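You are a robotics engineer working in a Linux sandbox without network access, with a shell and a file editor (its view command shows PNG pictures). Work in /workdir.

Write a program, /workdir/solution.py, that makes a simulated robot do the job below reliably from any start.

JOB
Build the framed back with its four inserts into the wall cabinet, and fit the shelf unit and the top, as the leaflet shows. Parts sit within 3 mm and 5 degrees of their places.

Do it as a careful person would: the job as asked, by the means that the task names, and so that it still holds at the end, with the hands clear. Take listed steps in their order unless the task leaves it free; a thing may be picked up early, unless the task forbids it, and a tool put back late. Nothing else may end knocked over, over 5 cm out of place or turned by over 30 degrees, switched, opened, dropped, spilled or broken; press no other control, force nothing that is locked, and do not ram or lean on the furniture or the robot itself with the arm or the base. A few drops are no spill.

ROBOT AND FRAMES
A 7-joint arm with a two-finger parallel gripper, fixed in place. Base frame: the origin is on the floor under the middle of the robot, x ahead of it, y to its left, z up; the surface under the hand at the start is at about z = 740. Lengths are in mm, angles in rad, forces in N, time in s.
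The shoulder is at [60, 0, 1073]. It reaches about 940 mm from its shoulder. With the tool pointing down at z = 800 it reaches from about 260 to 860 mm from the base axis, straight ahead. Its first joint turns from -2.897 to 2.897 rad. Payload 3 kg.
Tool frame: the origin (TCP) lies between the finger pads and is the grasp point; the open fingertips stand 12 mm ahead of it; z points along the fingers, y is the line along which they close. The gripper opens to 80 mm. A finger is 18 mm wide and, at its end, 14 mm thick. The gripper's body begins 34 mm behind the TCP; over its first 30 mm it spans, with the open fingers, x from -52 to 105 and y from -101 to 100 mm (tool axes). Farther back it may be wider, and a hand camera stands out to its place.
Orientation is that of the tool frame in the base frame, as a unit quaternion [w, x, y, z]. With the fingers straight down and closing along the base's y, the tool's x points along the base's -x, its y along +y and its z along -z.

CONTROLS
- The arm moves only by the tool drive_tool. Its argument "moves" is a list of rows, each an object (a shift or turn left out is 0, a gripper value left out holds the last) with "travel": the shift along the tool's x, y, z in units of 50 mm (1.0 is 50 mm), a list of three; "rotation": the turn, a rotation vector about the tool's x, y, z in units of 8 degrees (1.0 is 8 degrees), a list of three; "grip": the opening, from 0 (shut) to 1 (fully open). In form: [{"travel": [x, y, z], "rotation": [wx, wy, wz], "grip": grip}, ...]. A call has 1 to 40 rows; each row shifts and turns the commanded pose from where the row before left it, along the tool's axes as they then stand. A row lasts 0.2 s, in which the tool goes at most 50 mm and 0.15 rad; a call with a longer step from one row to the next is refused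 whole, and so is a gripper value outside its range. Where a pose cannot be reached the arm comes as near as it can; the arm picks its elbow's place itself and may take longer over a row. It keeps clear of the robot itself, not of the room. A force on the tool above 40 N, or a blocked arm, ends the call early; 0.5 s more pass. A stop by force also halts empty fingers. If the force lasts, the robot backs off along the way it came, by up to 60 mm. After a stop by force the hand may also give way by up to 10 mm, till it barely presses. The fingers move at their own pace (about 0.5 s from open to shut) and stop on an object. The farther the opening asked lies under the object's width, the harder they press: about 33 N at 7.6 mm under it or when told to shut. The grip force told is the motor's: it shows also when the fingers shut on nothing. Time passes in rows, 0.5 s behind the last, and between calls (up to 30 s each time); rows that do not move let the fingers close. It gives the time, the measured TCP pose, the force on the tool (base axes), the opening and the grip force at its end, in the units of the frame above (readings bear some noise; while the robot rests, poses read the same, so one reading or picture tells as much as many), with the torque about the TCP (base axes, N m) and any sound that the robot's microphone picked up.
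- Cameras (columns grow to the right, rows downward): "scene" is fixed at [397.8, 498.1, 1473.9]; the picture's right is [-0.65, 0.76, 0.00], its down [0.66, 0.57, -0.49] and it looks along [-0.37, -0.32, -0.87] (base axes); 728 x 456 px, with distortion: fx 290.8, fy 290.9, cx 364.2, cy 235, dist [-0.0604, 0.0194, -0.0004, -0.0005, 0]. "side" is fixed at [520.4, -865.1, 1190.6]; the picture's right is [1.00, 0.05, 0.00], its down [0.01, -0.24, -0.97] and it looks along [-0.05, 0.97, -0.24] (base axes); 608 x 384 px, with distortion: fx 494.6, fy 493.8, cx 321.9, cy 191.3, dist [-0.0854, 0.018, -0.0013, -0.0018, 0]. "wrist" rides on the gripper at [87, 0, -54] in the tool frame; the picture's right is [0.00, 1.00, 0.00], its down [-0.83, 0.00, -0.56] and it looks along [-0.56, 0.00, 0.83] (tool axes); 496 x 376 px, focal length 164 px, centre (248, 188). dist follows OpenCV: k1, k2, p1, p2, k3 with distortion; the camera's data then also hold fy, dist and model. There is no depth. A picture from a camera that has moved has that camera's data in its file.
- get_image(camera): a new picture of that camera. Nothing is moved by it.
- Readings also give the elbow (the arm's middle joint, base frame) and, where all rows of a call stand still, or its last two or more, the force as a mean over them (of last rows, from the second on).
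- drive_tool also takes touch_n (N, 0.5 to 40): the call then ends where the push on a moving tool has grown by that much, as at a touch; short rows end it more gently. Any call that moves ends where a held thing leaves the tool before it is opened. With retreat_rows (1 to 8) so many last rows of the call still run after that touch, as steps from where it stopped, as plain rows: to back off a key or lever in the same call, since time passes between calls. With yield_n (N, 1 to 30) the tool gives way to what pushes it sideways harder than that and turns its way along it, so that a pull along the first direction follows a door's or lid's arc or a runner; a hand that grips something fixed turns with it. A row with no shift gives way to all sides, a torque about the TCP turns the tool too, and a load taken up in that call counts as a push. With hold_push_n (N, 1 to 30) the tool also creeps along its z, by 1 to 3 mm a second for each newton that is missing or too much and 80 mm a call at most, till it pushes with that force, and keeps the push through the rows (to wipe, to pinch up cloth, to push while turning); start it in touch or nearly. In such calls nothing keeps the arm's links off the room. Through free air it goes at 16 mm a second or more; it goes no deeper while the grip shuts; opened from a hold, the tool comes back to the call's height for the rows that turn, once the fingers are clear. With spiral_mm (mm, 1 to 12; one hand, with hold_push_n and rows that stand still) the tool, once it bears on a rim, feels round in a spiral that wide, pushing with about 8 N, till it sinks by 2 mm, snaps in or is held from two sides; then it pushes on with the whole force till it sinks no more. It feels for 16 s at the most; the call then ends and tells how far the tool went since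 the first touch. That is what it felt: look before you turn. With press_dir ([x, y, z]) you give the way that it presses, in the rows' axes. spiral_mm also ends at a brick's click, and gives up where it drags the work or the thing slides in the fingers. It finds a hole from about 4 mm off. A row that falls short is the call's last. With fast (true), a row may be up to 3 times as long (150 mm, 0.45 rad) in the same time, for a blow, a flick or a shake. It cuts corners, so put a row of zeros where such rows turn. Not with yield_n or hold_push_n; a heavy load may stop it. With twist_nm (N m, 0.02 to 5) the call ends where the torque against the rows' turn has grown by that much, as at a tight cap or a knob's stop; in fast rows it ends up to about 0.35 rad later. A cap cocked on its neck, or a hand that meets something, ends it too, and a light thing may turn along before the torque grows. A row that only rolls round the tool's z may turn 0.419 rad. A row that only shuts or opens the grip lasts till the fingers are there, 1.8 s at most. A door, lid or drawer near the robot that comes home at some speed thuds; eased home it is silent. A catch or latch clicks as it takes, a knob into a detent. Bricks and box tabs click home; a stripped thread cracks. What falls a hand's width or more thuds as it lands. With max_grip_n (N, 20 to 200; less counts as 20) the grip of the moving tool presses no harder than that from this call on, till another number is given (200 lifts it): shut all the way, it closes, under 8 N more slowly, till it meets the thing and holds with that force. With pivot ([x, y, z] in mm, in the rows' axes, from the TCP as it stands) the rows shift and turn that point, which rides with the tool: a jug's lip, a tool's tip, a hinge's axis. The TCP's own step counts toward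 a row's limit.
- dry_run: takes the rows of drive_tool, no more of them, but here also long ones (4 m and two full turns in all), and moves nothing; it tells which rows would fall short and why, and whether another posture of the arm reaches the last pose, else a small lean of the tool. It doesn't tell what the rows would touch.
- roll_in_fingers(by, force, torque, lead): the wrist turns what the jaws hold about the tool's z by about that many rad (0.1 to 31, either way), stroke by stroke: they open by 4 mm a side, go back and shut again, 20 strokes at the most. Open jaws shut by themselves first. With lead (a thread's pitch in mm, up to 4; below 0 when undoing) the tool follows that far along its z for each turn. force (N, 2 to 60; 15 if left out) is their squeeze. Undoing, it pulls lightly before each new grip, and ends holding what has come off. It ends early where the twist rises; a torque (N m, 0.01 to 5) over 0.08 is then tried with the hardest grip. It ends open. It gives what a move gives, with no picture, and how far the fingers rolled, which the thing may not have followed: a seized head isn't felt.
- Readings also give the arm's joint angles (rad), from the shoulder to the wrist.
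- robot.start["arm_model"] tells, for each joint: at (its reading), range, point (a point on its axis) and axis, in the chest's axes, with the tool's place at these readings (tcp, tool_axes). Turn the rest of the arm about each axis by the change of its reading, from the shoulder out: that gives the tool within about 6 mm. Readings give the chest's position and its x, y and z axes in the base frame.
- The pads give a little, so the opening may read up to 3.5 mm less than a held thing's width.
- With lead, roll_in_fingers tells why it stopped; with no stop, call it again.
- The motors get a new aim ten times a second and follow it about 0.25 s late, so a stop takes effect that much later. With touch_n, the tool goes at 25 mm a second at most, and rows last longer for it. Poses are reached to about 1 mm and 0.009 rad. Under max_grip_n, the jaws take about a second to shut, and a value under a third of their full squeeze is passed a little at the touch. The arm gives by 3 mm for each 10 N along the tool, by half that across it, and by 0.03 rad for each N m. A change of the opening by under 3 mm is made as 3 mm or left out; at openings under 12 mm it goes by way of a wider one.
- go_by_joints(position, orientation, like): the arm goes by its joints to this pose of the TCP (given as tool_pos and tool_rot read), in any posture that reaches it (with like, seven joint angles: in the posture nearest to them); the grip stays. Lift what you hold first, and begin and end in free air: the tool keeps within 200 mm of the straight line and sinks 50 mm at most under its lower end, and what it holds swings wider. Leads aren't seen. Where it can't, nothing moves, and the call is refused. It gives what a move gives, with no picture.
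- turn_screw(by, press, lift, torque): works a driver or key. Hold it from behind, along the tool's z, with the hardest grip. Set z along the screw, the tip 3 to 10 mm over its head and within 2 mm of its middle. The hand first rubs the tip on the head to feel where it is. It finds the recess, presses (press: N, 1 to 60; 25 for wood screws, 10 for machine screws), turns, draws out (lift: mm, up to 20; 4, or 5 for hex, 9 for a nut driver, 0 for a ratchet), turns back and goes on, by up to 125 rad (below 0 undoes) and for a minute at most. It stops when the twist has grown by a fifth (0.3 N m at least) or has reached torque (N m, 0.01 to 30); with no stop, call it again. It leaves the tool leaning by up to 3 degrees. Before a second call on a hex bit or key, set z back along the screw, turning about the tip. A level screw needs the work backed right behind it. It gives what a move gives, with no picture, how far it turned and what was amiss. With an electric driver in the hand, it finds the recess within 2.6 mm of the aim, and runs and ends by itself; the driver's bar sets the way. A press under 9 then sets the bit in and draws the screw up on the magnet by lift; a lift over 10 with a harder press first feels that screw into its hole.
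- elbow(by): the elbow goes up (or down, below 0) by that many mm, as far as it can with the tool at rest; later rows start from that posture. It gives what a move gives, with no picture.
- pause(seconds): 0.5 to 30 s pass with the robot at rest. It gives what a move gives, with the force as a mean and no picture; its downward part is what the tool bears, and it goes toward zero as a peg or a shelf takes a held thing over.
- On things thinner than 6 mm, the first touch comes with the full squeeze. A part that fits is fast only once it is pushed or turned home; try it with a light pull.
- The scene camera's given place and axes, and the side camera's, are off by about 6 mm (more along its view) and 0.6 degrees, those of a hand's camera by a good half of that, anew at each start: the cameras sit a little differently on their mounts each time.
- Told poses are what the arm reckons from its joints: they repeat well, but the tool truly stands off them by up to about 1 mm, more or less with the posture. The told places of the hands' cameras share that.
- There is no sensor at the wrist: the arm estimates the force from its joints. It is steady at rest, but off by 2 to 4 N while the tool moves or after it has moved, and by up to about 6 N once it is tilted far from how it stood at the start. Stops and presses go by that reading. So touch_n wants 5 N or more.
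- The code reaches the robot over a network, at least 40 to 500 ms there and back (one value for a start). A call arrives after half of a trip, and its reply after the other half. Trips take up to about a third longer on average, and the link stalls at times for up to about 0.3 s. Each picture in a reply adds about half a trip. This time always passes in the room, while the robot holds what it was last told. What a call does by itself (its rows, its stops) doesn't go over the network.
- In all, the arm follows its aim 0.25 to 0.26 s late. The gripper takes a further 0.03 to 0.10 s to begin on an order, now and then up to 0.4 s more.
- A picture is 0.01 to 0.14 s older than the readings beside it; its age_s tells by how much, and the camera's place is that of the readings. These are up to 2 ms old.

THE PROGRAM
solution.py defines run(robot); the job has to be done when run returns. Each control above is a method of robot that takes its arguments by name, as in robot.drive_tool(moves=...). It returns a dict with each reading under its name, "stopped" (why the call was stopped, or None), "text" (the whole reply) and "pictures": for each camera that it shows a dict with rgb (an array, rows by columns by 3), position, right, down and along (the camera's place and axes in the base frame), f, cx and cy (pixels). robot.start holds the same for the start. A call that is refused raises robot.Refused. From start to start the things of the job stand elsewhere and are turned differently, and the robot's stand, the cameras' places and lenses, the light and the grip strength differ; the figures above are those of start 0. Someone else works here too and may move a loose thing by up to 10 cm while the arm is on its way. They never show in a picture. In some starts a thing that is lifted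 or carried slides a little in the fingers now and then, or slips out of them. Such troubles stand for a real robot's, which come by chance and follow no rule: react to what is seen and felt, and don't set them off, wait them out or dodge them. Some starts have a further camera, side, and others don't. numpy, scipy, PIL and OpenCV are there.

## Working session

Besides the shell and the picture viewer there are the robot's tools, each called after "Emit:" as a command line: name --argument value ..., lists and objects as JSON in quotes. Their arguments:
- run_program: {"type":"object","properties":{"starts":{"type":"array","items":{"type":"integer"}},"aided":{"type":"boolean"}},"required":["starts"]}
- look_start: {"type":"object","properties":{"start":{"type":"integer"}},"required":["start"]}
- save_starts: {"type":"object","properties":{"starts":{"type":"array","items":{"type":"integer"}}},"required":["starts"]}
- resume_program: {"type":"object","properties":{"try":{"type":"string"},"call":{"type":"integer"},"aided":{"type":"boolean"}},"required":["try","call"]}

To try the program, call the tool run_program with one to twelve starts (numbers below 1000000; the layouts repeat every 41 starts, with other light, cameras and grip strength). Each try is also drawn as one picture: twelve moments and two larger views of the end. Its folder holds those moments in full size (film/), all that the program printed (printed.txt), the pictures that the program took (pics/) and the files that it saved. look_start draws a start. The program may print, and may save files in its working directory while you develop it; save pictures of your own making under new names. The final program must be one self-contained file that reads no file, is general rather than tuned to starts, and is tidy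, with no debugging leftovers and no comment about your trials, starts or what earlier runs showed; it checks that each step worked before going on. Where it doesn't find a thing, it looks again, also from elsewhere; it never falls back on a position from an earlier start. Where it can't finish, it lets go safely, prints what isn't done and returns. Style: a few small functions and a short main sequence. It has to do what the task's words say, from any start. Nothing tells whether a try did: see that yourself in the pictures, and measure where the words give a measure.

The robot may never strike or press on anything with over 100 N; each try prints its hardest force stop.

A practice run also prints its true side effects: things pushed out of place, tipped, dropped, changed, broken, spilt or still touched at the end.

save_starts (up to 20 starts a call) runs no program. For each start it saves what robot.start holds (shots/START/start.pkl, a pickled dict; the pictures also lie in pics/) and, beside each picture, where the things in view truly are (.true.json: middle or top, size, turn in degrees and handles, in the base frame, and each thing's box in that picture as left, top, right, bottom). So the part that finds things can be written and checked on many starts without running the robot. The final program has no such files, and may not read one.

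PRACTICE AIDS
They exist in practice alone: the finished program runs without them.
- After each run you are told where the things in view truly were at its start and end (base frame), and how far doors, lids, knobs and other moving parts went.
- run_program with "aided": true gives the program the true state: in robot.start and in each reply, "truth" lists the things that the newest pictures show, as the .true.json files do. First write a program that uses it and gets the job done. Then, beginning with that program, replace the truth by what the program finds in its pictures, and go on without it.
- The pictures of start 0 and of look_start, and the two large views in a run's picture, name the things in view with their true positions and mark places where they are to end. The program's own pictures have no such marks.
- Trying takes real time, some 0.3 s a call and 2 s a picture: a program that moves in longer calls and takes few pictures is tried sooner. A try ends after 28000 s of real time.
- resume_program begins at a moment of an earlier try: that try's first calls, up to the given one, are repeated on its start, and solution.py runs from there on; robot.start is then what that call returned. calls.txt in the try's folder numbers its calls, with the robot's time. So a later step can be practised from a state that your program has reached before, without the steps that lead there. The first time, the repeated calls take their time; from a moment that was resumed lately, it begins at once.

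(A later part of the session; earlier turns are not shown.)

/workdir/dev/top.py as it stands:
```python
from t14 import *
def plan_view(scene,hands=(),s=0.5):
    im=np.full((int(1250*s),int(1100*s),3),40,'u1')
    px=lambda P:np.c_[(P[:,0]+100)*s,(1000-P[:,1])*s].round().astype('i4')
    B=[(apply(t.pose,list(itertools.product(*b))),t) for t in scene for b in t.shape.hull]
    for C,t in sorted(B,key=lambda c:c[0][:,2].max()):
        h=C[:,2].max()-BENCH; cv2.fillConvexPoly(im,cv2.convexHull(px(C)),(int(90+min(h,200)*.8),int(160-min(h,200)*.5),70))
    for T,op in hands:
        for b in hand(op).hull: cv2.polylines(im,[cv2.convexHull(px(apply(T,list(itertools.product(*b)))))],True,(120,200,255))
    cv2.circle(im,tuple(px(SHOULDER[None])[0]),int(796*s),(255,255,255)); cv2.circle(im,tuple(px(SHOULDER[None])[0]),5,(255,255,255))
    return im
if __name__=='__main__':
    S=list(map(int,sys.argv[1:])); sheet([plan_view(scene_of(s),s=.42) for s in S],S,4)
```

View /workdir/runs/054_start541/film.png

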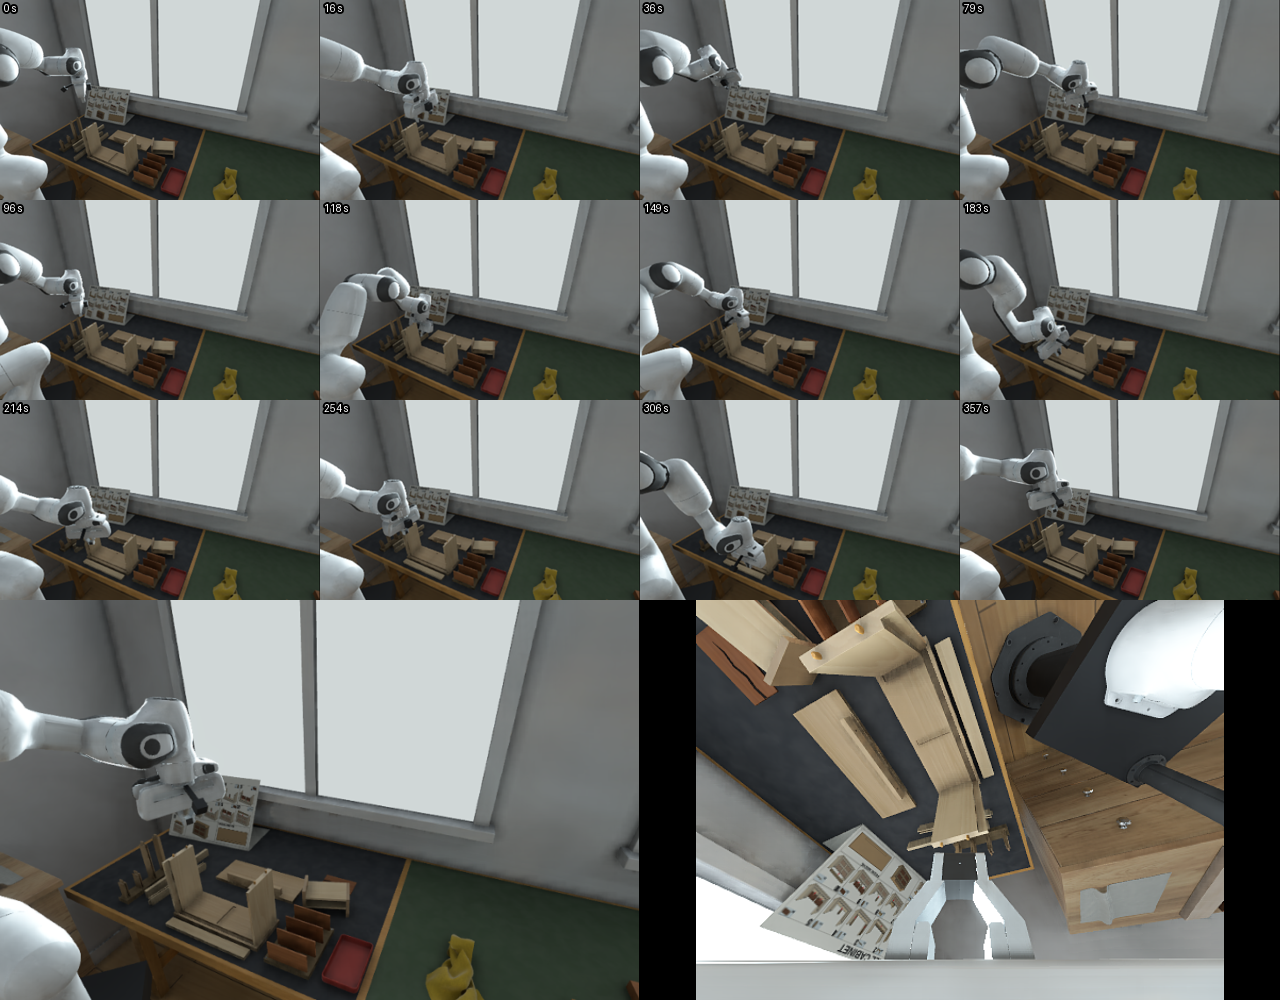

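```bash
cd /workdir && cat src/e_planning.py
```

```text
# ---------------------------------------------------------------- planning

# Where the fingers may take a part: the thickness between them, the grip's frame, shifts along it and up from it.
GRIPS = {BOTTOM_RAIL: (12, pose(z=22), (0, 25, 50, 75, 100, 120, 136), (0, 3)),
         MID_RAIL: (12, pose(z=18), (0, 25, 50, 75, 95, 110), (0, 7)),
         TOP_RAIL: (12, pose(z=18), (0, 25, 50, 75, 100, 120, 136), (0, 7)),
         STILE: (12, pose(x=-5, z=143), (0, 7), (0, 6, 13)),
         MUNTIN: (12, pose(z=54), (0,), (0, 6)),
         INSERT: (4, pose(z=46), (0, 15, 30, 45), (0, 12)),
         SHELF: (10, pose(x=-67, z=88, rz=90), (0, 18, 32), (0, 4)),
         TOP: (12, pose(y=-46, z=28), (0, 25, 50, 75, 100), (0, 4))}
Hold = collections.namedtuple("Hold", "cost grasp width lean opening joints seat")


def ajar(width):
    """The opening at which the fingers just clear a part."""
    return max(width + 5, 13)


def standing_grasps(shape):
    width, frame, shifts, rises = GRIPS[shape]
    for x, z, turn, tilt in itertools.product({*shifts, *np.negative(shifts)}, rises, (0, 180), (0, -12, 12, -24, 24, -36, -48)):
        cost = (x / (25 if shape is TOP else 35)) ** 2 + z / 4 + abs(tilt) / 12
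        yield cost, frame @ pose(x, 0, z, rz=turn) @ DOWN @ pose(ry=tilt), width


def lying_grasps(shape, turn):
    """From above, or slanting so that the hand can give the part a quarter turn; the fingertips just clear the ground."""
    body = Shape(shape.hull[0]) if shape is SHELF else shape
    for heading in range(0, 360, 90):
        frame = inv(resting(body, pose(rz=heading) @ turn))
        length, width, height = abs((body.high - body.low) @ frame[:3, :3])
        shifts = {0} | {side * (length / 2 - end) for side in (1, -1) for end in (8, 22, 45, 65) if end < length / 2}
        for x, tilt in itertools.product(shifts if width < 72 else (), (0, 20, 42, -48)):
            fingertip = 12 * np.cos(np.radians(tilt)) + 9 * np.sin(np.radians(abs(tilt)))
            z = max(height - 18, fingertip + height / 5)
            yield abs(x) / 40 + abs(tilt) / 20 - 5, frame @ pose(x, 0, z) @ DOWN @ pose(ry=tilt), width


@functools.cache
def grasps(shape, way):
    """Costs, tool poses in its frame and widths for taking a part that lies in one of the ways; the best first."""
    found = lying_grasps(shape, LIES[way]) if way else standing_grasps(shape)
    return sorted(((cost, grasp, width) for cost, grasp, width in found
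                   if gap(Thing(hand(round(ajar(width))), grasp), Thing(shape, np.eye(4))) > 2), key=lambda f: f[0])


def reach(tool, height, opening, scene, limit=99, start=None):
    """Cost and posture for coming straight down from a height to a pose, or to the start of a short way there.

    There is no posture where the cost is over the limit; lack of room costs 100.
    """
    def tightness(room):
        return max(0, 12 - room) / 3 + max(0, 3 - room) * 3 + 100 * (room <= 0)

    base, near = tightness(hand_room(tool, opening, scene)), [tool] if start is None else [tool, start]
    best, tools = (limit - base, None), near + [raised(near[-1], height * share) for share in (0.5, 1)]
    for extra, joints in enumerate(postures(tool) if best[0] > 0 else ()):
        way = [joints]
        while len(way) < len(tools) and way[-1] is not None:
            way.append(solve(tools[len(way)], way[-1]))
        if way[-1] is not None:
            margin = np.minimum(way - JOINT_LOW, JOINT_HIGH - way).min()
            room = min(arm_room(q, scene) for q in way[:len(near)])
            best = min(best, (extra + tightness(room - 3) + max(0, 0.2 - margin) * 20, way[-1]), key=lambda b: b[0])
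        if best[0] <= extra + 1:
            break
    return (np.inf, None) if best[1] is None else (base + best[0], best[1])


def descent(tool, height, arm, scene, start=None):
    """The best posture for coming down to a pose, however tight it is."""
    if (joints := reach(tool, height, arm.opening, scene, np.inf, start)[1]) is None:
        raise Unreachable("the place is out of reach")
    return joints


def take(part, grasp, width, scene, limit):
    """The best way to close on a part with a grasp, or None; on a loose one, the hand may be offset or lean sideways."""
    loose, best = not part.carrier and width < 40, None
    for y, roll in ((0, 0), (1.5, 0), (-1.5, 0), (0, 9), (0, -9), (0, 18), (0, -18))[:7 if loose else 1]:
        lean, opening, extra = pose(y=y, rx=roll), ajar(width) + abs(roll) / 2.2, abs(y) + abs(roll) / 1.5
        if extra < limit:
            cost, joints = reach(part.pose @ grasp @ lean, 90, opening, scene, limit - extra)
            if joints is not None:
                best, limit = Hold(cost + extra, grasp, width, lean, opening, joints, None), cost + extra
    return best


def on_bench(part, scene):
    """Whether at least the middle half of a part is over the bench."""
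    points = apply(inv(first(FURNITURE, scene).pose) @ part.pose, (part.shape.points + part.shape.middle) / 2)
    return ((BENCH_TOP.low - 20 < points) & (points < BENCH_TOP.high + 10))[:, :2].all()


def ground(part):
    """The frame on the bench under a part."""
    return pose(*part.middle[:2], BENCH, rz=direction((part.pose @ inv(LIES[lie(part.pose)]))[:, 0]))


def spots(part, turn, scene):
    """Free places on the bench for a part that is turned so, the nearest first."""
    here = ground(part)
    room = 12 if lie(part.pose) else min(8, *(gap(part, thing) - 1 for thing in scene))
    steps = (0, 35, -35, 70, -70, 110, -110, 160, -160, 220, -220, 300, -300)
    for x, y, yaw in sorted(itertools.product(steps, steps, (0, 25, -25, 60, -60, 90)), key=lambda m: norm(np.multiply(m, (1, 1, 2)))):
        spot = Thing(part.shape, here @ pose(x, y, rz=yaw) @ resting(part.shape, turn))
        if on_bench(spot, scene) and all(gap(spot, thing, 13) > room for thing in scene):
            yield spot


def vacant(seats, scene):
    return [seat for seat in seats if all(norm(t.middle - seat.middle) > 35 for t in riders(seat.carrier, scene))]


def slots(shape, turns, scene):
    """The free seats in a rack for a part that is turned in one of some ways."""
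    rack, parts = first(POST_RACK if shape in POSTS else INSERT_RACK, scene), [thing for thing in scene if thing.shape in GRIPS]
    sockets = [Thing(kind, place, rack) for kind, place in CONTENTS[rack.shape] if kind in (shape, INSERT)]
    seats = [Thing(shape, raised(socket.place, 6 * (shape is MID_RAIL)) @ resting(shape, turn), rack)
             for socket in vacant(sockets, scene) for turn in turns]
    return [seat for seat in seats if apart(seat, parts, 0.5)]


def stands(part, scene):
    """Seats in a rack or on the bench in which a quarter turn stands a fallen part upright, or at least on end."""
    shape, way = part.shape, lie(part.pose)
    on_end = way == 1 or (way > 3 and shape not in POSTS)
    turns = LIES[2:4] if on_end else LIES[:1 + (shape in REVERSIBLE)]
    if shape in FLAT or (shape is MID_RAIL and on_end):
        return slots(shape, turns, scene)
    return [spot for turn in turns for spot in itertools.islice(spots(part, turn, scene), 0, 40, 5)]


def choose_hold(part, seats, scene, limit):
    """The hold that best suits both where a part is and one of its seats, or None; a fallen part's seats are its stands."""
    best, turns = None, (0, 180)[:1 + (part.shape in SYMMETRIC)]
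    drop = 3 * (part.shape is STILE and limit > 15)         # at a pinch, a stile falls the last bit by itself
    seats = [Thing(seat.shape, seat.place @ pose(rz=turn), seat.carrier)
             for seat in (stands(part, scene) if lie(part.pose) else seats) for turn in turns]
    for cost, grasp, width in grasps(part.shape, lie(part.pose)):
        goals = [(seat, goal) for seat in seats if (goal := raised(seat.pose @ grasp, drop))[2, 2] < -0.6]
        hold = cost < limit and goals and take(part, grasp, width, scene, limit - cost)
        for seat, goal in goals if hold else ():
            blind = seat.carrier and ((seat.place @ grasp)[0, 0] * seat.place[0, 3] > 20 or goal[2, 0] > 0.6)
            total = cost + hold.cost + 8 * bool(blind) + 6 * bool(hold.lean[1, 2])
            height = 225 - seat.place[2, 3] if seat.carrier is scene[0] else 70
            if total < limit and (total := total + reach(goal, height, ajar(width), scene, limit - total)[0]) < limit:
                best, limit = hold._replace(cost=total, seat=seat), total
    return best


def free_way(tools, joints, opening, scene):
    """Whether arm and hand have room as the tool goes on from a posture through some poses."""
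    for tool in tools:
        joints = solve(tool, joints)
        if joints is None or arm_room(joints, scene) < 5 or hand_room(tool, opening, scene) < 1:
            return False
    return True


def passable(part, hold, spot, height, scene):
    """Whether a held part can go to a spot and be let go there: straight at a height over the bench, or else by the joints."""
    start, goal = part.pose @ hold.grasp @ hold.lean, spot.pose @ hold.grasp
    if height is None:
        return reach(goal, 90, hold.opening, scene, 15)[1] is not None
    room = min(5, *(gap(part, thing) - 1 for thing in scene))
    tools = between(raised(start, height), raised(goal, height), 15, 6) + [goal, raised(goal, 80)]
    return free_way(tools, hold.joints, hold.opening, scene) and all(
        gap(Thing(part.shape, tool @ inv(hold.grasp)), thing, 6) >= room for tool in tools for thing in scene)


def choose_shift(part, seats, scene, later):
    """How to shift a part, or one beside it, such that it can be taken to its seat in a later scene; or None."""
    later = without(part, later)
    hemmed_in = not choose_hold(part, seats, later, 12)
    for thing in [part] + [t for t in later if hemmed_in and t.shape in GRIPS and not t.carrier and gap(part, t) < 25]:
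        way, others = lie(thing.pose), without(thing, scene)
        holds = holds_on(thing, others)
        for spot in (s for s in spots(thing, LIES[way], others) if norm(offset(thing.pose, s.pose)) > 15) if holds else ():
            moved, rest = (spot, later) if thing is part else (part, without(thing, later) + [spot])
            for height, hold in itertools.product((0.5, 50, 130, None), holds[:12]) if choose_hold(moved, seats, rest, 12) else ():
                balanced = thing.shape is not TOP or abs(hold.grasp[0, 3]) < 60
                if (height == 0.5 or balanced) and passable(thing, hold, spot, height, others):
                    return thing, hold, spot, height
    return None


def holds_on(part, scene):
    """All the ways to close on a part where it is, the best first."""
    holds = [hold._replace(cost=hold.cost + cost / 4) for cost, grasp, width in grasps(part.shape, lie(part.pose))
             if (hold := take(part, grasp, width, scene, 28))]
    return sorted(holds, key=lambda hold: hold.cost)


def freedom(part, scene):
    """How well the hand can get at a part, and how safe it is from the bench's edge."""
    holds = (take(part, grasp, width, scene, 16) for _, grasp, width in grasps(part.shape, lie(part.pose)))
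    hardship = next((hold.cost for hold in holds if hold), 80)
    middle = apply(inv(first(FURNITURE, scene).pose), part.middle)
    brink = min(50, *(middle - BENCH_TOP.low)[:2], *(BENCH_TOP.high - middle)[:2])
    return min(gap(part, thing, 30) for thing in scene) + brink - max(700, norm((part.middle - SHOULDER)[:2])) / 8 - hardship


def strokes(part, scene):
    """The shifts over the bench for which a part has room, with how free each leaves it; the best first."""
    found, rooms = [], [min(gap(part, thing), 2) - 2.5 for thing in scene]
    settled = ground(part) @ resting(part.shape, LIES[lie(part.pose) or 4 * (part.shape in FLAT)])
    for angle in direction(part.pose[:, part.shape.long]) + np.arange(0, 360, 15):
        for far in range(12, 301, 12):
            stroke = far * pose(rz=angle)[:3, 0]
            moved = Thing(part.shape, pose(*stroke) @ part.pose)
            if not on_bench(moved, scene) or any(gap(moved, thing, 2) < room for thing, room in zip(scene, rooms)):
                break
            if far in (36, 72, 120, 180, 240, 300):
                found.append((freedom(Thing(part.shape, pose(*stroke) @ settled), scene) - far / 8, stroke))
    return sorted(found, key=lambda f: -f[0])


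def touches(part, stroke):
    """Costs and tool poses for the shut fingers to come down on a part, or just behind it, before a stroke; the best first."""
    frame = pose(*part.middle[:2], rz=direction(stroke))
    points, found = apply(inv(frame) @ part.pose, part.shape.points), []
    lengthwise = (inv(frame) @ part.pose)[:3, part.shape.long] * part.shape.radius
    firm = part.shape not in FLAT and abs(part.pose[2, :3]).max() > 0.99        # the fingers would skid off a slope and jam
    pressable = firm and norm(stroke) < 130
    leans = [(0, 0), *itertools.product((18, 34, 48), range(0, 360, 45))]
    for (lean, azimuth), heading in itertools.product(leans, range(0, 360, 90)):
        turn = pose(rz=direction(lengthwise) + azimuth) @ pose(ry=lean) @ pose(rz=heading - azimuth) @ DOWN
        tips = apply(turn, fingers(0).points)
        lowest = tips[tips[:, 2] < tips[:, 2].min() + 1].mean(0)
        for y in (0, 9, -9, 20, -20):
            if len(band := points[abs(points[:, 1] - y) < 12]):
                rear = band[band[:, 0] < band[:, 0].min() + 8]
                z = max(BENCH + 1.3, rear[:, 2].min() * 0.7 + rear[:, 2].max() * 0.3) - tips[:, 2].min()
                x = rear[:, 0].min() - 5 - tips[tips[:, 2] + z < band[:, 2].max() + 5, 0].max()
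                found.append((lean / 5 + abs(y) / 3, frame @ pose(x, y - lowest[1], z) @ turn, False))
        for share in (0, 0.35, -0.35, 0.7, -0.7, 0.92, -0.92) if pressable else ():
            x, y, _ = share * lengthwise
            top = points[norm(points[:, :2] - (x, y), axis=1) < 38, 2].max()
            found.append((20 + lean / 5 + 20 * abs(share), frame @ pose(*(x, y, top) - lowest) @ turn, True))
    return sorted(found, key=lambda f: f[0])


def choose_stroke(part, scene, tried):
    """A new way for the shut fingers to push or draw a part into the open: posture, start, stroke and whether they press on it."""
    best, plan = freedom(part, scene) - 60, None
    for gain, stroke in strokes(part, scene)[:30]:
        for cost, start, pressing in touches(part, stroke):
            if gain - cost <= best:
                break
            if any(norm((start - old)[:3, 3]) < 10 and norm(stroke - way) < 40 for _, old, way, _ in tried):
                continue
            joints = reach(start, 60, 0, scene if pressing else scene + [part], 16)[1]
            if joints is not None and free_way(between(start, pose(*stroke) @ start, 15, 6), joints, 0, scene):
                best, plan = gain - cost, (joints, start, stroke, pressing)
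    return plan


def choose_part(shape, seats, scene):
    """The loose part of a shape to go next, and its hold if it has a good one.

    One that has fallen against the carcass has to go first; else a fallen one is preferred, and then the farthest.
    """
    parts = [thing for thing in scene if thing.shape is shape and not in_cabinet(thing)]
    parts.sort(key=lambda part: (bool(part.carrier and not lie(part.pose)), -norm(part.middle - SHOULDER)))
    parts = [part for part in parts if gap(part, scene[0]) < 10] or parts
    for limit, part in itertools.product((15, 28) if shape in FLAT else (15,), parts):
        if hold := choose_hold(part, seats, without(part, scene), limit):
            return part, hold
    return parts[0], None


def overhead(joints, height):
    """The posture with the tool turned about the same way, but at a height and well within reach."""
    tool = link_poses(joints)[-1]
    radius = np.clip(norm((tool[:3, 3] - SHOULDER)[:2]), 380, 540)
    tool[:3, 3] = viewpoint(bearing(tool[:3, 3]), radius, height)[:3, 3]
    return next((q for turn in (0, 25, -25, 50, -50) if (q := solve(tool @ pose(rz=turn), joints)) is not None), joints)


def room_along(arm, postures, scene):
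    """How near arm, hand and load come to anything while they swing through some postures."""
    steps = [q for a, b in zip(postures, postures[1:]) for q in np.linspace(a, b, int(abs(b - a).max() / 0.06) + 1)]
    return min(min(arm_room(q, scene), hand_room(link_poses(q)[-1], arm.opening, scene, arm.load)) for q in steps)


def in_the_open(arm, joints, height, scene):
    """The posture raised straight up till it has room all round and is at least so high, as far as the arm reaches."""
    while link_poses(joints)[-1][2, 3] < BENCH + height or room_along(arm, [joints] * 2, scene) < 30:
        if (higher := solve(raised(link_poses(joints)[-1], 20), joints)) is None:
            break
        joints = higher
    return joints


def choose_route(arm, goal, scene):
    """The postures to swing through on the way to a goal: the lowest route that has ample room, else the one with the most."""
    room, route = 5, None
    for low, high in ((0, 0), (180, 0), (240, 0), (300, 0), (360, 0), (420, 0), (0, 460), (300, 460), (480, 560)):
        start, end = (in_the_open(arm, joints, low, scene) for joints in (arm.joints, goal))
        for stops in ([], [end], [start], [start, end])[:4 if high else 1]:
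            way = [start, *(overhead(stop, high) for stop in stops), end]
            if (here := room_along(arm, way, scene)) > 26:
                return way
            room, route = max((room, route), (here, way), key=lambda option: option[0])
    return route


def travel(arm, goal, scene):
    """Go to a posture: straight up out of a narrow place, by the joints through free air, and straight down."""
    if not (route := choose_route(arm, goal, scene)):
        arm.slide(raised(arm.aim, max(0, BENCH + 320 - arm.aim[2, 3])), step=20, touch_n=15)
        route = choose_route(arm, goal, scene)
    print("   travel", route and round(room_along(arm, route, scene)), route and len(route), route and [round((link_poses(a)[-1] - link_poses(b)[-1])[2, 3]) for a, b in ((route[0], arm.joints), (route[-1], goal))])
    if not route or (route[0] is not arm.joints and arm.slide(link_poses(route[0])[-1], step=20)):
        raise Unreachable("the arm finds no free way")
    for start, end in zip(route, route[1:]):    # in short swings, as the robot may take a way of its own on a long one
        for joints in np.linspace(start, end, 2 + int(abs(end - start).max() / 0.8))[1:]:
            arm.swing(joints)
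    if route[-1] is not goal and arm.slide(link_poses(goal)[-1], step=20, touch_n=15):
        raise Unreachable("the hand meets something on its way down")
```

```bash
cd /workdir && sed -n 80,260p runs/054_start541/log.txt | cut -c1-150 | sed -e 's/T=\[[^]]*\]//' 
```

```text
  #67 drive t=148.7 p=[312.8, 504.5, 854.0] F=[-0.5, 0.6, 0.1]  w=17.1 
  #69 picture
   slid 0 22.9 22.9
   watch [('carcass', 0.93), ('top', 0.82), ('middle rail', 0.98), ('top rail', 0.98), ('bottom rail', 0.98)]
   far fit 0.98 [ 0.24  0.07  0.15 -0.03 -0.06  0.04]
  #70 drive t=153.4 p=[312.4, 503.8, 803.3] F=[0.8, 0.6, 0.0]  w=17.1 
  #72 picture
   near fit 0.97 [-0.1  -0.12  0.08 -0.03 -0.07 -0.05]
  #73 drive t=157.7 p=[312.5, 504.1, 764.2] F=[-0.2, 1.4, 0.5]  w=17.1 
  #74 drive t=158.8 p=[312.6, 504.0, 764.3] F=[-0.1, 1.2, 0.7]  w=11.9 
   gripped 11.9 [-0.01 -0.21  0.25  0.02 -0.25 -0.02]
  #75 drive t=160.8 p=[313.0, 503.5, 793.4] F=[1.0, 0.2, -1.0]  w=11.9 
  #76 drive t=161.9 p=[312.3, 503.7, 853.8] F=[0.4, 0.4, -1.3]  w=11.9 
   travel 40 2 [200, 20]
  #77 drive t=165.0 p=[311.7, 503.2, 1053.8] F=[-0.2, 0.9, -1.6]  w=11.9 
  #78 go_by t=167.0 p=[323.7, 382.2, 1041.2] F=[0.9, 1.4, 0.5]  w=11.9 
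  #79 go_by t=169.0 p=[314.9, 267.0, 1044.1] F=[-0.2, 0.6, -1.4]  w=11.9 
  #80 drive t=170.5 p=[315.0, 267.5, 1023.8] F=[-0.7, 1.1, -1.2]  w=11.9 
  #82 picture
  #83 drive t=173.0 p=[315.0, 266.6, 1003.5] F=[-0.3, 1.1, 0.2]  w=11.9 
  #85 picture
   fit bottom rail 0.85 [-0.    0.18  0.14 -0.01 -0.01 -0.11] 0.85 [-0.    0.18  0.3  -0.01  0.11 -0.11]
   fit carcass 0.93 [ 0.12  0.08 -0.2   0.   -0.    0.02] 0.93 [ 0.13  0.1  -0.24  0.   -0.    0.02]
  #86 drive t=182.5 p=[314.8, 267.1, 842.1] F=[-0.7, 1.1, 1.2]  w=0.0 stopped in row 9: the held thing left the tool; the command
! dropped bottom rail at [333.05 250.1  832.46] home [293.98 487.33 754.64]
  #87 drive t=183.7 p=[314.7, 266.9, 902.6] F=[-0.6, 1.1, -0.5]  w=0.0 
   travel 40 2 [0, 0]
  #88 go_by t=185.7 p=[331.2, 264.9, 940.1] F=[-1.9, 0.1, -0.4]  w=0.0 
  #89 go_by t=187.5 p=[341.4, 263.2, 978.8] F=[-0.7, 1.5, -0.8]  w=0.0 
  #90 go_by t=189.3 p=[344.1, 259.8, 1018.9] F=[-0.7, 0.6, 0.4]  w=0.0 
  #91 go_by t=191.2 p=[340.2, 256.7, 1059.9] F=[-0.9, 0.3, -0.1]  w=0.0 
  #93 picture
   travel 40 2 [0, 0]
  #94 go_by t=194.6 p=[340.4, 256.7, 1059.9] F=[-0.1, -0.8, 0.5]  w=0.0 
  #95 go_by t=196.4 p=[340.2, 256.4, 1059.9] F=[-2.0, 0.3, 0.7]  w=0.0 
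  #97 picture
   travel 40 2 [0, 0]
  #98 go_by t=199.8 p=[340.3, 256.4, 1059.7] F=[-1.1, 1.2, 0.4]  w=0.0 
  #99 go_by t=201.6 p=[340.0, 256.5, 1059.7] F=[-0.6, 0.2, -0.1]  w=0.0 
  #101 picture
   watch [('carcass', 0.86), ('top', 0.93), ('shelf unit', 0.82), ('middle rail', 0.86), ('top rail', 0.9)]
    bottom rail 4 0.78 1.24 [320. 237. 746.] [-0.  1. -0.]
    bottom rail 4 0.78 1.74 [320. 237. 746.] [-0. -1.  0.]
! found again bottom rail [ -0.91 -33.47  20.87 -89.77   1.93  -1.95] [-0. -1.  0.]
   travel 40 2 [0, 0]
  #102 go_by t=208.8 p=[311.3, 211.7, 1036.6] F=[-0.1, 0.6, 0.6]  w=0.0 
  #103 go_by t=210.7 p=[268.7, 189.9, 995.8] F=[-1.2, 0.5, 0.4]  w=0.0 
  #105 picture
   travel 33 2 [0, 80]
  #106 go_by t=214.2 p=[303.0, 192.0, 982.4] F=[-0.4, 1.2, 0.9]  w=0.0 
  #107 go_by t=216.1 p=[336.9, 190.2, 958.9] F=[0.2, 0.2, 0.6]  w=0.0 
  #108 go_by t=217.9 p=[367.3, 185.0, 925.9] F=[-0.1, 1.4, 1.8]  w=0.0 
  #109 drive t=221.9 p=[367.4, 185.2, 846.2] F=[-0.4, 0.8, 0.7]  w=0.0 
  #111 picture
   travel 40 2 [140, 140]
  #112 drive t=226.0 p=[366.6, 184.9, 986.3] F=[-0.1, 1.3, -0.9]  w=0.0 
  #113 go_by t=227.9 p=[372.9, 233.7, 988.4] F=[-0.1, 1.0, 0.1]  w=0.0 
  #114 go_by t=229.7 p=[371.8, 284.7, 985.3] F=[-0.4, 0.5, 0.4]  w=0.0 
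  #115 drive t=236.1 p=[372.1, 284.1, 845.8] F=[-0.4, 0.6, -0.2]  w=0.0 
  #117 picture
   travel 40 2 [140, 140]
  #118 drive t=240.7 p=[372.3, 283.7, 986.1] F=[-0.6, 0.7, -0.2]  w=0.0 
  #119 go_by t=242.6 p=[357.4, 286.5, 987.4] F=[-0.5, 0.5, 0.8]  w=0.0 
  #120 go_by t=244.4 p=[343.0, 288.2, 987.9] F=[-0.5, 0.3, 1.3]  w=0.0 
  #121 go_by t=246.3 p=[329.1, 289.6, 987.7] F=[-0.8, 0.8, 0.3]  w=0.0 
  #122 go_by t=248.2 p=[314.3, 290.4, 987.6] F=[-0.1, 0.0, 0.8]  w=0.0 
  #123 go_by t=250.0 p=[300.5, 289.7, 987.6] F=[-0.7, 1.1, -0.3]  w=0.0 
  #124 go_by t=251.9 p=[286.7, 289.8, 987.4] F=[-0.9, 0.9, -0.2]  w=0.0 
  #125 go_by t=253.8 p=[273.5, 288.5, 985.8] F=[-1.1, -0.3, 0.6]  w=0.0 
  #126 drive t=260.1 p=[273.0, 288.9, 845.9] F=[-0.5, 0.5, 0.4]  w=0.0 
  #128 picture
    bottom rail 4 0.67 1.07 [320. 237. 745.] [-0.  1. -0.]
    bottom rail 4 0.67 1.56 [321. 237. 746.] [-0.   -1.    0.05]
! measured bottom rail [ -0.88 -32.95  19.84 -87.04   1.88  -2.04] [-0.   -1.    0.05]
   travel 40 2 [100, 0]
  #129 drive t=271.6 p=[273.6, 288.7, 946.4] F=[0.3, 1.3, 0.2]  w=0.0 
  #130 go_by t=273.2 p=[341.2, 256.0, 1060.4] F=[-1.2, 1.3, 0.6]  w=0.0 
  #132 picture
   travel 40 2 [0, 0]
  #133 go_by t=276.6 p=[340.8, 256.3, 1060.0] F=[-0.3, 0.6, 0.3]  w=0.0 
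  #134 go_by t=278.4 p=[341.4, 256.1, 1060.0] F=[0.1, -0.4, 0.5]  w=0.0 
  #136 picture
   travel 40 2 [0, 0]
  #137 go_by t=281.8 p=[341.2, 256.0, 1059.9] F=[-0.3, 0.0, 0.7]  w=0.0 
  #138 go_by t=283.5 p=[341.0, 256.0, 1059.9] F=[0.5, 0.1, 0.4]  w=0.0 
  #140 picture
   watch [('carcass', 0.86), ('top', 0.92), ('shelf unit', 0.83)]
   slid 0 96.3 96.3
! rake bottom rail [381.2  128.97 754.87] [ 0.  0. -1.] [-17.56  31.43   0.  ] False
  #141 drive t=290.5 p=[341.0, 255.7, 1060.0] F=[0.4, 0.3, 0.5]  w=0.0 
   travel 38 2 [0, 120]
  #142 go_by t=292.0 p=[373.3, 196.7, 994.2] F=[0.0, 1.0, 0.0]  w=0.0 
  #143 go_by t=293.6 p=[381.1, 129.0, 934.5] F=[-1.0, 1.0, 0.7]  w=0.0 
  #144 drive t=299.2 p=[381.2, 129.0, 814.8] F=[-1.2, 1.4, 0.3]  w=0.0 
  #145 drive t=302.4 p=[381.6, 129.2, 754.5] F=[0.2, 0.5, -0.5]  w=0.0 
  #146 drive t=304.7 p=[363.9, 160.1, 755.6] F=[0.2, 1.2, 0.4]  w=0.0 
  #147 drive t=306.4 p=[364.0, 160.4, 835.8] F=[-1.1, 1.6, 0.2]  w=0.0 
   travel 32 2 [80, 0]
  #148 drive t=308.2 p=[364.7, 160.5, 916.8] F=[-0.8, 0.2, -0.6]  w=0.0 
  #149 go_by t=310.1 p=[353.3, 227.4, 984.0] F=[0.2, 1.0, 0.3]  w=0.0 
  #150 go_by t=312.1 p=[314.8, 282.0, 1060.2] F=[0.4, -0.3, -0.1]  w=0.0 
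  #152 picture
   travel 40 2 [0, 0]
  #153 go_by t=315.4 p=[315.0, 282.0, 1060.0] F=[-0.5, 0.7, 0.8]  w=0.0 
  #154 go_by t=317.1 p=[315.2, 281.8, 1059.9] F=[-0.4, 0.9, 1.2]  w=0.0 
  #156 picture
   travel 40 2 [0, 0]
  #157 go_by t=320.5 p=[315.0, 281.7, 1059.9] F=[-1.2, 1.8, 0.3]  w=0.0 
  #158 go_by t=322.2 p=[315.3, 281.4, 1060.0] F=[0.1, 0.0, 0.3]  w=0.0 
  #160 picture
   watch [('carcass', 0.85), ('top', 0.94), ('shelf unit', 0.89), ('middle rail', 0.96), ('top rail', 0.97)]
   slid 32 74.4 9.4
   travel 40 2 [0, 0]
  #161 go_by t=328.5 p=[321.7, 276.1, 1060.1] F=[0.3, 0.7, 0.4]  w=0.0 
  #162 go_by t=330.2 p=[328.2, 269.8, 1060.1] F=[0.1, 0.1, 1.5]  w=0.0 
  #163 go_by t=332.0 p=[334.5, 263.0, 1060.0] F=[-0.7, 0.7, 0.3]  w=0.0 
  #164 go_by t=333.7 p=[340.5, 256.4, 1060.0] F=[0.0, -0.4, 0.9]  w=0.0 
  #166 picture
   travel 40 2 [0, 0]
  #167 go_by t=337.2 p=[340.2, 256.6, 1060.0] F=[-1.0, 0.5, -0.1]  w=0.0 
  #168 go_by t=338.9 p=[340.5, 256.7, 1059.9] F=[-0.7, 0.9, 0.1]  w=0.0 
  #170 picture
   travel 40 2 [0, 0]
  #171 go_by t=342.4 p=[340.1, 256.5, 1059.8] F=[-0.9, 0.0, 0.7]  w=0.0 
  #172 go_by t=344.1 p=[340.5, 256.2, 1060.2] F=[-0.4, -0.7, 1.8]  w=0.0 
  #174 picture
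   watch [('carcass', 0.86), ('top', 0.93), ('shelf unit', 0.84), ('middle rail', 0.89), ('top rail', 0.89)]
   slid 0 93.2 93.2
! rake bottom rail [424.53 108.29 757.9 ] [ 0.31 -0.   -0.95] [-25.34  25.57   0.  ] False
  #175 drive t=351.3 p=[340.5, 256.2, 1060.3] F=[-0.5, -0.6, 1.8]  w=0.0 
  #176 drive t=353.6 p=[340.5, 256.2, 1060.3] F=[-0.5, -0.5, 2.0]  w=0.0 
   travel None None None
  #177 drive t=356.8 p=[340.5, 256.8, 1121.0] F=[0.0, 1.1, 0.5]  w=0.0 
Not done, as the arm finds no free way. Still to fit: bottom rail, stile, stile, muntin, insert, insert, middle rail, shelf unit, muntin, insert, inse
== state 177
! end
real 507 s, waiting 307 s, 177 calls
```

```bash
cd /workdir && cat src/c_arm.py; cat dev/rec.py | head -80
```

```text
# ---------------------------------------------------------------- arm

DOWN = pose(ry=180)                 # fingers down, camera looking along +x
SHOULDER = np.array([60.0, 0.0, 1073.0])
LINKS = [pose(rx=twist) @ pose(x=a, z=d) for a, d, twist in
         ((0, 0, 0), (0, 0, -90), (0, 316, 90), (82.5, 0, 90), (-82.5, 384, -90), (0, 0, 90), (88, 0, 90))]
FLANGE = pose(z=207, rz=135)
JOINT_SIGN = np.array([1, 1, 1, -1, 1, -1, 1])
JOINT_ZERO = np.array([0, 0, 0, 0, 0, np.pi, np.pi / 4])
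JOINT_LOW = np.array([-2.85, -1.71, -2.85, 0.6, -2.85, -0.56, -3.63])
JOINT_HIGH = np.array([2.78, 1.71, 2.85, 3.02, 2.85, 3.11, 2.06])
ARM_BALLS = {3: [(0, 0, 0, 75), (-82, 95, 0, 62)],
             4: [(0, 0, -260, 62), (0, 0, -220, 62), (0, 50, -180, 52), (0, 75, -140, 42), (0, 85, -100, 42),
                 (0, 85, -55, 45), (0, 70, 0, 62), (0, -4, 0, 58)],
             5: [(45, 0, 0, 55), (88, 35, 0, 48), (88, -15, 0, 48)],
             6: [(0, 0, 70, 46), (0, 0, 95, 46), (35, 35, 82, 35), (52, 52, 85, 28)]}


def link_poses(joints):
    """The frames of the seven links and, last, of the tool."""
    frames, T = [], pose(*SHOULDER)
    for link, angle in zip(LINKS, joints * JOINT_SIGN + JOINT_ZERO):
        c, s = np.cos(angle), np.sin(angle)
        T = T @ link @ np.array([[c, -s, 0, 0], [s, c, 0, 0], [0, 0, 1, 0], [0, 0, 0, 1]])
        frames.append(T)
    return np.array(frames + [T @ FLANGE])


def solve(tool, joints):
    """The joint angles nearest to the given ones that put the tool there, or None; the elbow must not go far back."""
    for _ in range(25):
        frames = link_poses(joints)
        at = frames[-1]
        error = np.r_[(tool - at)[:3, 3] / 300, cv2.Rodrigues(tool[:3, :3] @ at[:3, :3].T)[0].ravel()]
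        if abs(error).max() < 2e-4:
            return joints if frames[3, 0, 3] > -45 else None
        axes = frames[:7, :3, 2] * JOINT_SIGN[:, None]
        J = np.c_[np.cross(axes, at[:3, 3] - frames[:7, :3, 3]) / 300, axes].T
        step = J.T @ np.linalg.solve(J @ J.T + 1e-4 * np.eye(6), error)
        joints = np.clip(joints + step * min(1, 0.5 / abs(step).max()), JOINT_LOW, JOINT_HIGH)
    return None


def bearing(point):
    return direction(point[:2] - SHOULDER[:2])


def postures(tool, swivels=(0, 0.6, -0.6, 1.2, -1.2)):
    """Joint angles for a tool pose: with the elbow up, then with it more and more to the side."""
    wrist = apply(tool, (0, 0, -207))
    span, shoulder = norm(wrist - SHOULDER), apply(inv(tool), SHOULDER)
    for swivel in swivels if np.hypot(shoulder[2] + 207, norm(shoulder[:2]) - 88) < 717 else ():
        lean = (span - 480) / 350
        seed = np.array([np.radians(bearing(wrist)) - swivel * (0.8 - 0.4 * lean), lean + 0.2 * abs(swivel), swivel,
                         2.4 - 1.4 * lean, 0, 1, 0])
        seed[6] = (np.radians(offset(link_poses(seed)[-1], tool)[5]) + 3.93) % (2 * np.pi) - 3.93
        joints = solve(tool, np.clip(seed, JOINT_LOW, JOINT_HIGH))
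        if joints is not None:
            yield joints


def between(start, end, step, turn):
    """Poses along the straight way from start to end, at most step and turn apart."""
    way = offset(start, end)
    count = int(max(norm(way[:3]) / step, norm(way[3:]) / turn)) + 1
    return [start @ pose(*way * k / count) for k in range(1, count + 1)]


def gap(a, b, limit=40):
    """Distance between two things, as far as it is under the limit."""
    least = limit
    for one, other in ((a, b), (b, a)):
        points = apply(inv(other.pose) @ one.pose, one.shape.points)
        near = ((points > other.shape.bounds[0] - least) & (points < other.shape.bounds[1] + least)).all(1)
        least = distance(points[near], other.shape.boxes).min(initial=least)
    return least


def hand_room(tool, opening, scene, load=None):
    """How near the hand and its load come to the bench or a thing."""
    moving = [Thing(hand(round(opening)), tool)] + ([Thing(load.shape, tool @ load.place)] if load else [])
    least = min(40, *(apply(m.pose, m.shape.points)[:, 2].min() - BENCH for m in moving))
    for mover, thing in itertools.product(moving, scene):
        if least > -5 and norm(mover.middle - thing.middle) < mover.shape.radius + thing.shape.radius + least:
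            least = gap(mover, thing, least)
    return least


def arm_room(joints, scene):
    """How near the arm's links come to the bench or a thing."""
    frames = link_poses(joints)
    centres = np.concatenate([apply(frames[k], np.array(balls)[:, :3]) for k, balls in ARM_BALLS.items()])
    radii = np.concatenate(list(ARM_BALLS.values()))[:, 3]
    distances = [centres[:, 2] - BENCH] + [distance(apply(inv(t.pose), centres), t.shape.hull) for t in scene]
    return (distances - radii).min()


class Arm:
    """The robot's controls in terms of poses: pose is where the tool is, aim where it was told to be."""

    def __init__(self, robot):
        self.robot, self.mount, self.lag = robot, MOUNT.copy(), np.zeros(3)
        self.load = self.home = None
        self.read(robot.start)
        self.aim = self.pose

    def read(self, reply):
        self.joints, self.opening = np.array(reply["joint angles"]), reply["gripper_width"]
        self.pose = pose(*reply["tool_pos"])
        self.pose[:3, :3] = Rotation.from_quat(reply["tool_rot"], scalar_first=True).as_matrix()
        if self.load and self.opening < 1.5:
            self.aim = self.pose
            raise Dropped(f"the {self.load.name} slipped out of the fingers")
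        return reply["stopped"]

    def look(self):
        self.read(self.robot.pause(seconds=0.5))
        picture = self.robot.get_image(camera="wrist")["pictures"]["wrist"]
        view = View(picture, self.pose[:3, 3], self.opening, self.mount)
        self.pose = view.tool
        return view

    def grip(self, opening):
        """Set the fingers, and again if a stop has halted them."""
        for _ in range(3):
            if not self.read(self.robot.drive_tool(moves=[{"grip": opening / 80}])):
                return
            self.aim = self.pose
        raise Trouble("the fingers are blocked")

    def slide(self, *targets, step=40, **options):
        """Go straight from target to target; returns why the arm stopped early, if it did."""
        way = [self.aim]
        for target in targets:
            way += between(way[-1], target, step, min(6, 2 * step))
        rows = [{"travel": list(d[:3] / 50), "rotation": list(d[3:] / 8)} for d in map(offset, way, way[1:])]
        for k in range(0, len(rows), 40):
            if stopped := self.read(self.robot.drive_tool(moves=rows[k:k + 40], **options)):
                self.aim, self.lag = self.pose, np.zeros(3)
                return stopped
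        self.aim = way[-1]
        return None

    def swing(self, joints):
        """Go to a posture by the joints, in shorter swings if the robot refuses a long one."""
        tool = link_poses(joints)[-1]
        turn = Rotation.from_matrix(tool[:3, :3]).as_quat(scalar_first=True)
        try:
            stopped = self.read(self.robot.go_by_joints(position=list(tool[:3, 3]), orientation=list(turn), like=list(joints)))
        except self.robot.Refused as refusal:
            if abs(joints - self.joints).max() < 0.8:
                raise Unreachable(f"the arm cannot go there: {refusal}") from None
            self.swing((self.joints + joints) / 2)
            return self.swing(joints)
        self.aim = self.pose if stopped else tool
        if stopped:
            raise Trouble(f"the arm was stopped: {stopped}")


"""Dev wrapper: records every call and reply."""
import os; os.environ['OMP_NUM_THREADS']='1'
import sys,pickle,time,traceback,numpy as np
np.set_printoptions(suppress=True,precision=2,linewidth=170)
class Rec:
    def __init__(s,robot):
        s.robot=robot; s.start=robot.start; s.Refused=robot.Refused; s.f=open('calls.pkl','wb'); s.n=0; s.t0=time.time(); s.wait=0
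        pickle.dump(('start',{},dict(robot.start)),s.f)
    def __getattr__(s,name):
        def call(**kw):
            t=time.time(); s.n+=1
            try: r=getattr(s.robot,name)(**kw)
            except s.Refused as e:
                pickle.dump((name,kw,str(e)),s.f); print(f'  #{s.n} {name} REFUSED',e); raise
            s.wait+=time.time()-t
            pickle.dump((name,kw,dict(r)),s.f); s.f.flush()
            if name not in('get_image','pause'):
                print(f"""  #{s.n} {name[:5]} t={r.get('clock')} p={r.get('tool_pos')} F={r.get("wrist_force")} T={r.get("torque")} w={r.get('gripper_width')} {(r.get('stopped') or '')[:60]}""")
            elif name=='get_image': print(f'  #{s.n} picture')
            return r
        return call
def wrap(fn,robot):
    out=sys.stdout; sys.stdout=open('log.txt','w',buffering=1); r=Rec(robot)
    try: fn(r)
    except Exception: traceback.print_exc(file=sys.stdout); print(traceback.format_exc()[-300:],file=out)
    print('real %.0f s, waiting %.0f s, %d calls'%(time.time()-r.t0,r.wait,r.n))
    sys.stdout=out
    print(''.join(l for l in open('log.txt') if l.startswith(('!','real','Not done')))[-600:])
def load(d):
    L=[]
    with open(d+'/calls.pkl','rb') as f:
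        while True:
            try: L.append(pickle.load(f))
            except EOFError: return L
def save(robot,arm,scene,**extra):
    """state for resume_program, by call number"""
    idx=lambda c: None if c is None else 'arm' if c is arm else scene.index(c)
    one=lambda t: t and (t.name,t.place,idx(t.carrier))
    pickle.dump(dict(v=2,mount=arm.mount,aim=arm.aim,load=one(arm.load),home=one(arm.home),scene=[one(t) for t in scene],extra=extra),open(f'state{robot.n}.pkl','wb'))
    print('== state',robot.n)
def restore(arm,path):
    import sol
    SH={v:k for k,v in sol.NAMES.items()}
    S=pickle.load(open(path,'rb')); arm.mount[:]=S['mount']; arm.aim=S['aim']
    if 'v' not in S:
        scene=[sol.Thing(SH[n],T) for n,T,d in S['scene']]
        for t,(n,T,d) in zip(scene,S['scene']):
            if d.get('seat') is not None: t.carrier,t.place=scene[0],d['seat']
            elif t.shape in sol.FLAT:
                t.carrier=[r for r in scene if r.shape is (sol.INSERT_RACK if t.shape is sol.INSERT else sol.POST_RACK)][0]; t.pose=T
                t.place=min((p for s,p in sol.CONTENTS[t.carrier.shape]),key=lambda p:np.linalg.norm((p-t.place)[:3,3]))
        return scene,S['extra']
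    scene=[sol.Thing(SH[n],T) for n,T,c in S['scene']]
    car=lambda c: None if c is None else arm if c=='arm' else scene[c]
    for t,(n,T,c) in zip(scene,S['scene']): t.carrier=car(c)
    arm.load,arm.home=[x and sol.Thing(SH[x[0]],x[1],car(x[2])) for x in (S['load'],S['home'])]
    return scene,S['extra']
```

```bash
cd /workdir && grep -h "dropped bottom rail" -r runs/0[345]*/log.txt -l | while read f; do if ! grep -q "practice drop" $f; then echo $f $(grep "dropped bottom rail" $f); fi; done; cat dev/rp.py | head -60
```

```text
runs/030_start64/log.txt ! dropped bottom rail at [ 509.14 408.54 1001. ] home [629.34 529.06 754.49]
runs/033_start223/log.txt ! dropped bottom rail at [439.01 409.21 780.87] home [307.44 574.68 754.75]
runs/036_start319/log.txt ! dropped bottom rail at [207.18 357.95 925.01] home [-32.97 503.62 755.25]
runs/045_start456/log.txt ! dropped bottom rail at [384.68 455.65 867.61] home [160.48 527.64 754.94]
runs/045_start560/log.txt ! dropped bottom rail at [352.43 693.86 845.38] home [350.87 694.44 756.38]
runs/046_start462/log.txt ! dropped bottom rail at [407.31 371.07 821.18] home [285.24 577.3 755.42]
runs/054_start535/log.txt ! dropped bottom rail at [485.92 351.77 839.64] home [248.14 478.78 755.64]
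runs/054_start537/log.txt ! dropped bottom rail at [ 85.84 780.49 800.23] home [ 83.51 781.97 755.56]
runs/054_start541/log.txt ! dropped bottom rail at [333.05 250.1 832.46] home [293.98 487.33 754.64]
"""Replay a run's recorded replies from a saved state up to a call number; returns arm, scene."""
from top import *
sol.shift=shift
class End(BaseException): pass
class Fake:
    class Refused(Exception): pass
    def __init__(s,run,n0,n1):
        s.L=rec.load('/workdir/runs/'+run); s.n=n0; s.n1=n1
        s.start=next(r for _,_,r in s.L[n0::-1] if not isinstance(r,str) and 'tool_pos' in r)
    def __getattr__(s,name):
        def call(**kw):
            if s.n>=s.n1 or s.n+1>=len(s.L): raise End
            s.n+=1; nm,_,r=s.L[s.n]
            if nm!=name: print('replay diverges at',s.n,nm,name); raise End
            if isinstance(r,str): raise s.Refused(r)
            return r
        return call
def replay(run,n1,drop=None,quiet=True):
    fs=sorted(int(f.split('state')[-1][:-4]) for f in glob.glob(f'/workdir/runs/{run}/state*.pkl'))
    n0=max(n for n in fs[:-1] if n<n1); r=Fake(run,n0,n1); arm=Arm(r); scene=rec.restore(arm,f'/workdir/runs/{run}/state{n0}.pkl')[0]
    fetch0=sol.fetch; todo=[drop] if drop else []
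    def clumsy(arm,shape,seats,scene):
        seat=fetch0(arm,shape,seats,scene)
        if todo:
            todo.pop(); load,arm.load=arm.load,None
            for _ in range(3+(drop=='swing')): arm.read(r.drive_tool())
            arm.aim=arm.pose; arm.load=load; raise Dropped()
        return seat
    sol.fetch=clumsy
    with contextlib.redirect_stdout(io.StringIO() if quiet else sys.stdout):
        try: build(arm,FRAME+FILLING,scene)
        except End: pass
        except Trouble as t: print('trouble',t,file=sys.stderr); arm.tb=t.__traceback__
    sol.fetch=fetch0
    return arm,scene
def frame_of(tb,name):
    while tb:
        if tb.tb_frame.f_code.co_name==name: f=tb.tb_frame.f_locals
        tb=tb.tb_next
    return f
def keep(arm,scene,name,**extra):
    class R: n=0
    cwd=os.getcwd(); os.chdir('/workdir/tmp'); rec.save(R,arm,scene,joints=arm.joints,pose=arm.pose,opening=arm.opening,**extra); os.rename('state0.pkl',name+'.pkl'); os.chdir(cwd)
def back(name):
    a=A_(); sc,ex=rec.restore(a,f'/workdir/tmp/{name}.pkl'); a.__dict__.update(ex); return a,sc
def gym_replay(run,step,n1=10**6,quiet=True):
    """Replay one practice drop of a gym run; returns arm, scene (arm.tb = traceback of a Trouble)."""
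    L=open(f'/workdir/runs/{run}/log.txt').read().split('\n'); i=next(i for i,l in enumerate(L) if l.startswith(f'STEP {step} '))
    n0=int(L[i-1].split()[-1]); name=L[i].split(None,2)[2]; kind=next((l.split()[-1] for l in L[i:] if 'practice drop' in l),None)
    r=Fake(run,n0,n1); arm=Arm(r); scene=rec.restore(arm,f'/workdir/runs/{run}/state{n0}.pkl')[0]; only=[]; f0,c0=sol.fetch,sol.choose_part
    def clumsy(arm,shape,seats,scene):
        seat=f0(arm,shape,seats,scene)
        if not only:
            only.append(arm.load); load,arm.load=arm.load,None
            for _ in range(3+(kind=='swing')): arm.read(r.drive_tool())
            arm.aim=arm.pose; arm.load=load; raise Dropped()
        if in_cabinet(seat): raise End
        return seat
    sol.fetch=clumsy; sol.choose_part=lambda sh,se,sc:(only[0],choose_hold(only[0],se,without(only[0],sc),15)) if only else c0(sh,se,sc)
    shape,places=next(s for s in FRAME+FILLING if NAMES[s[0]].startswith(name))
```

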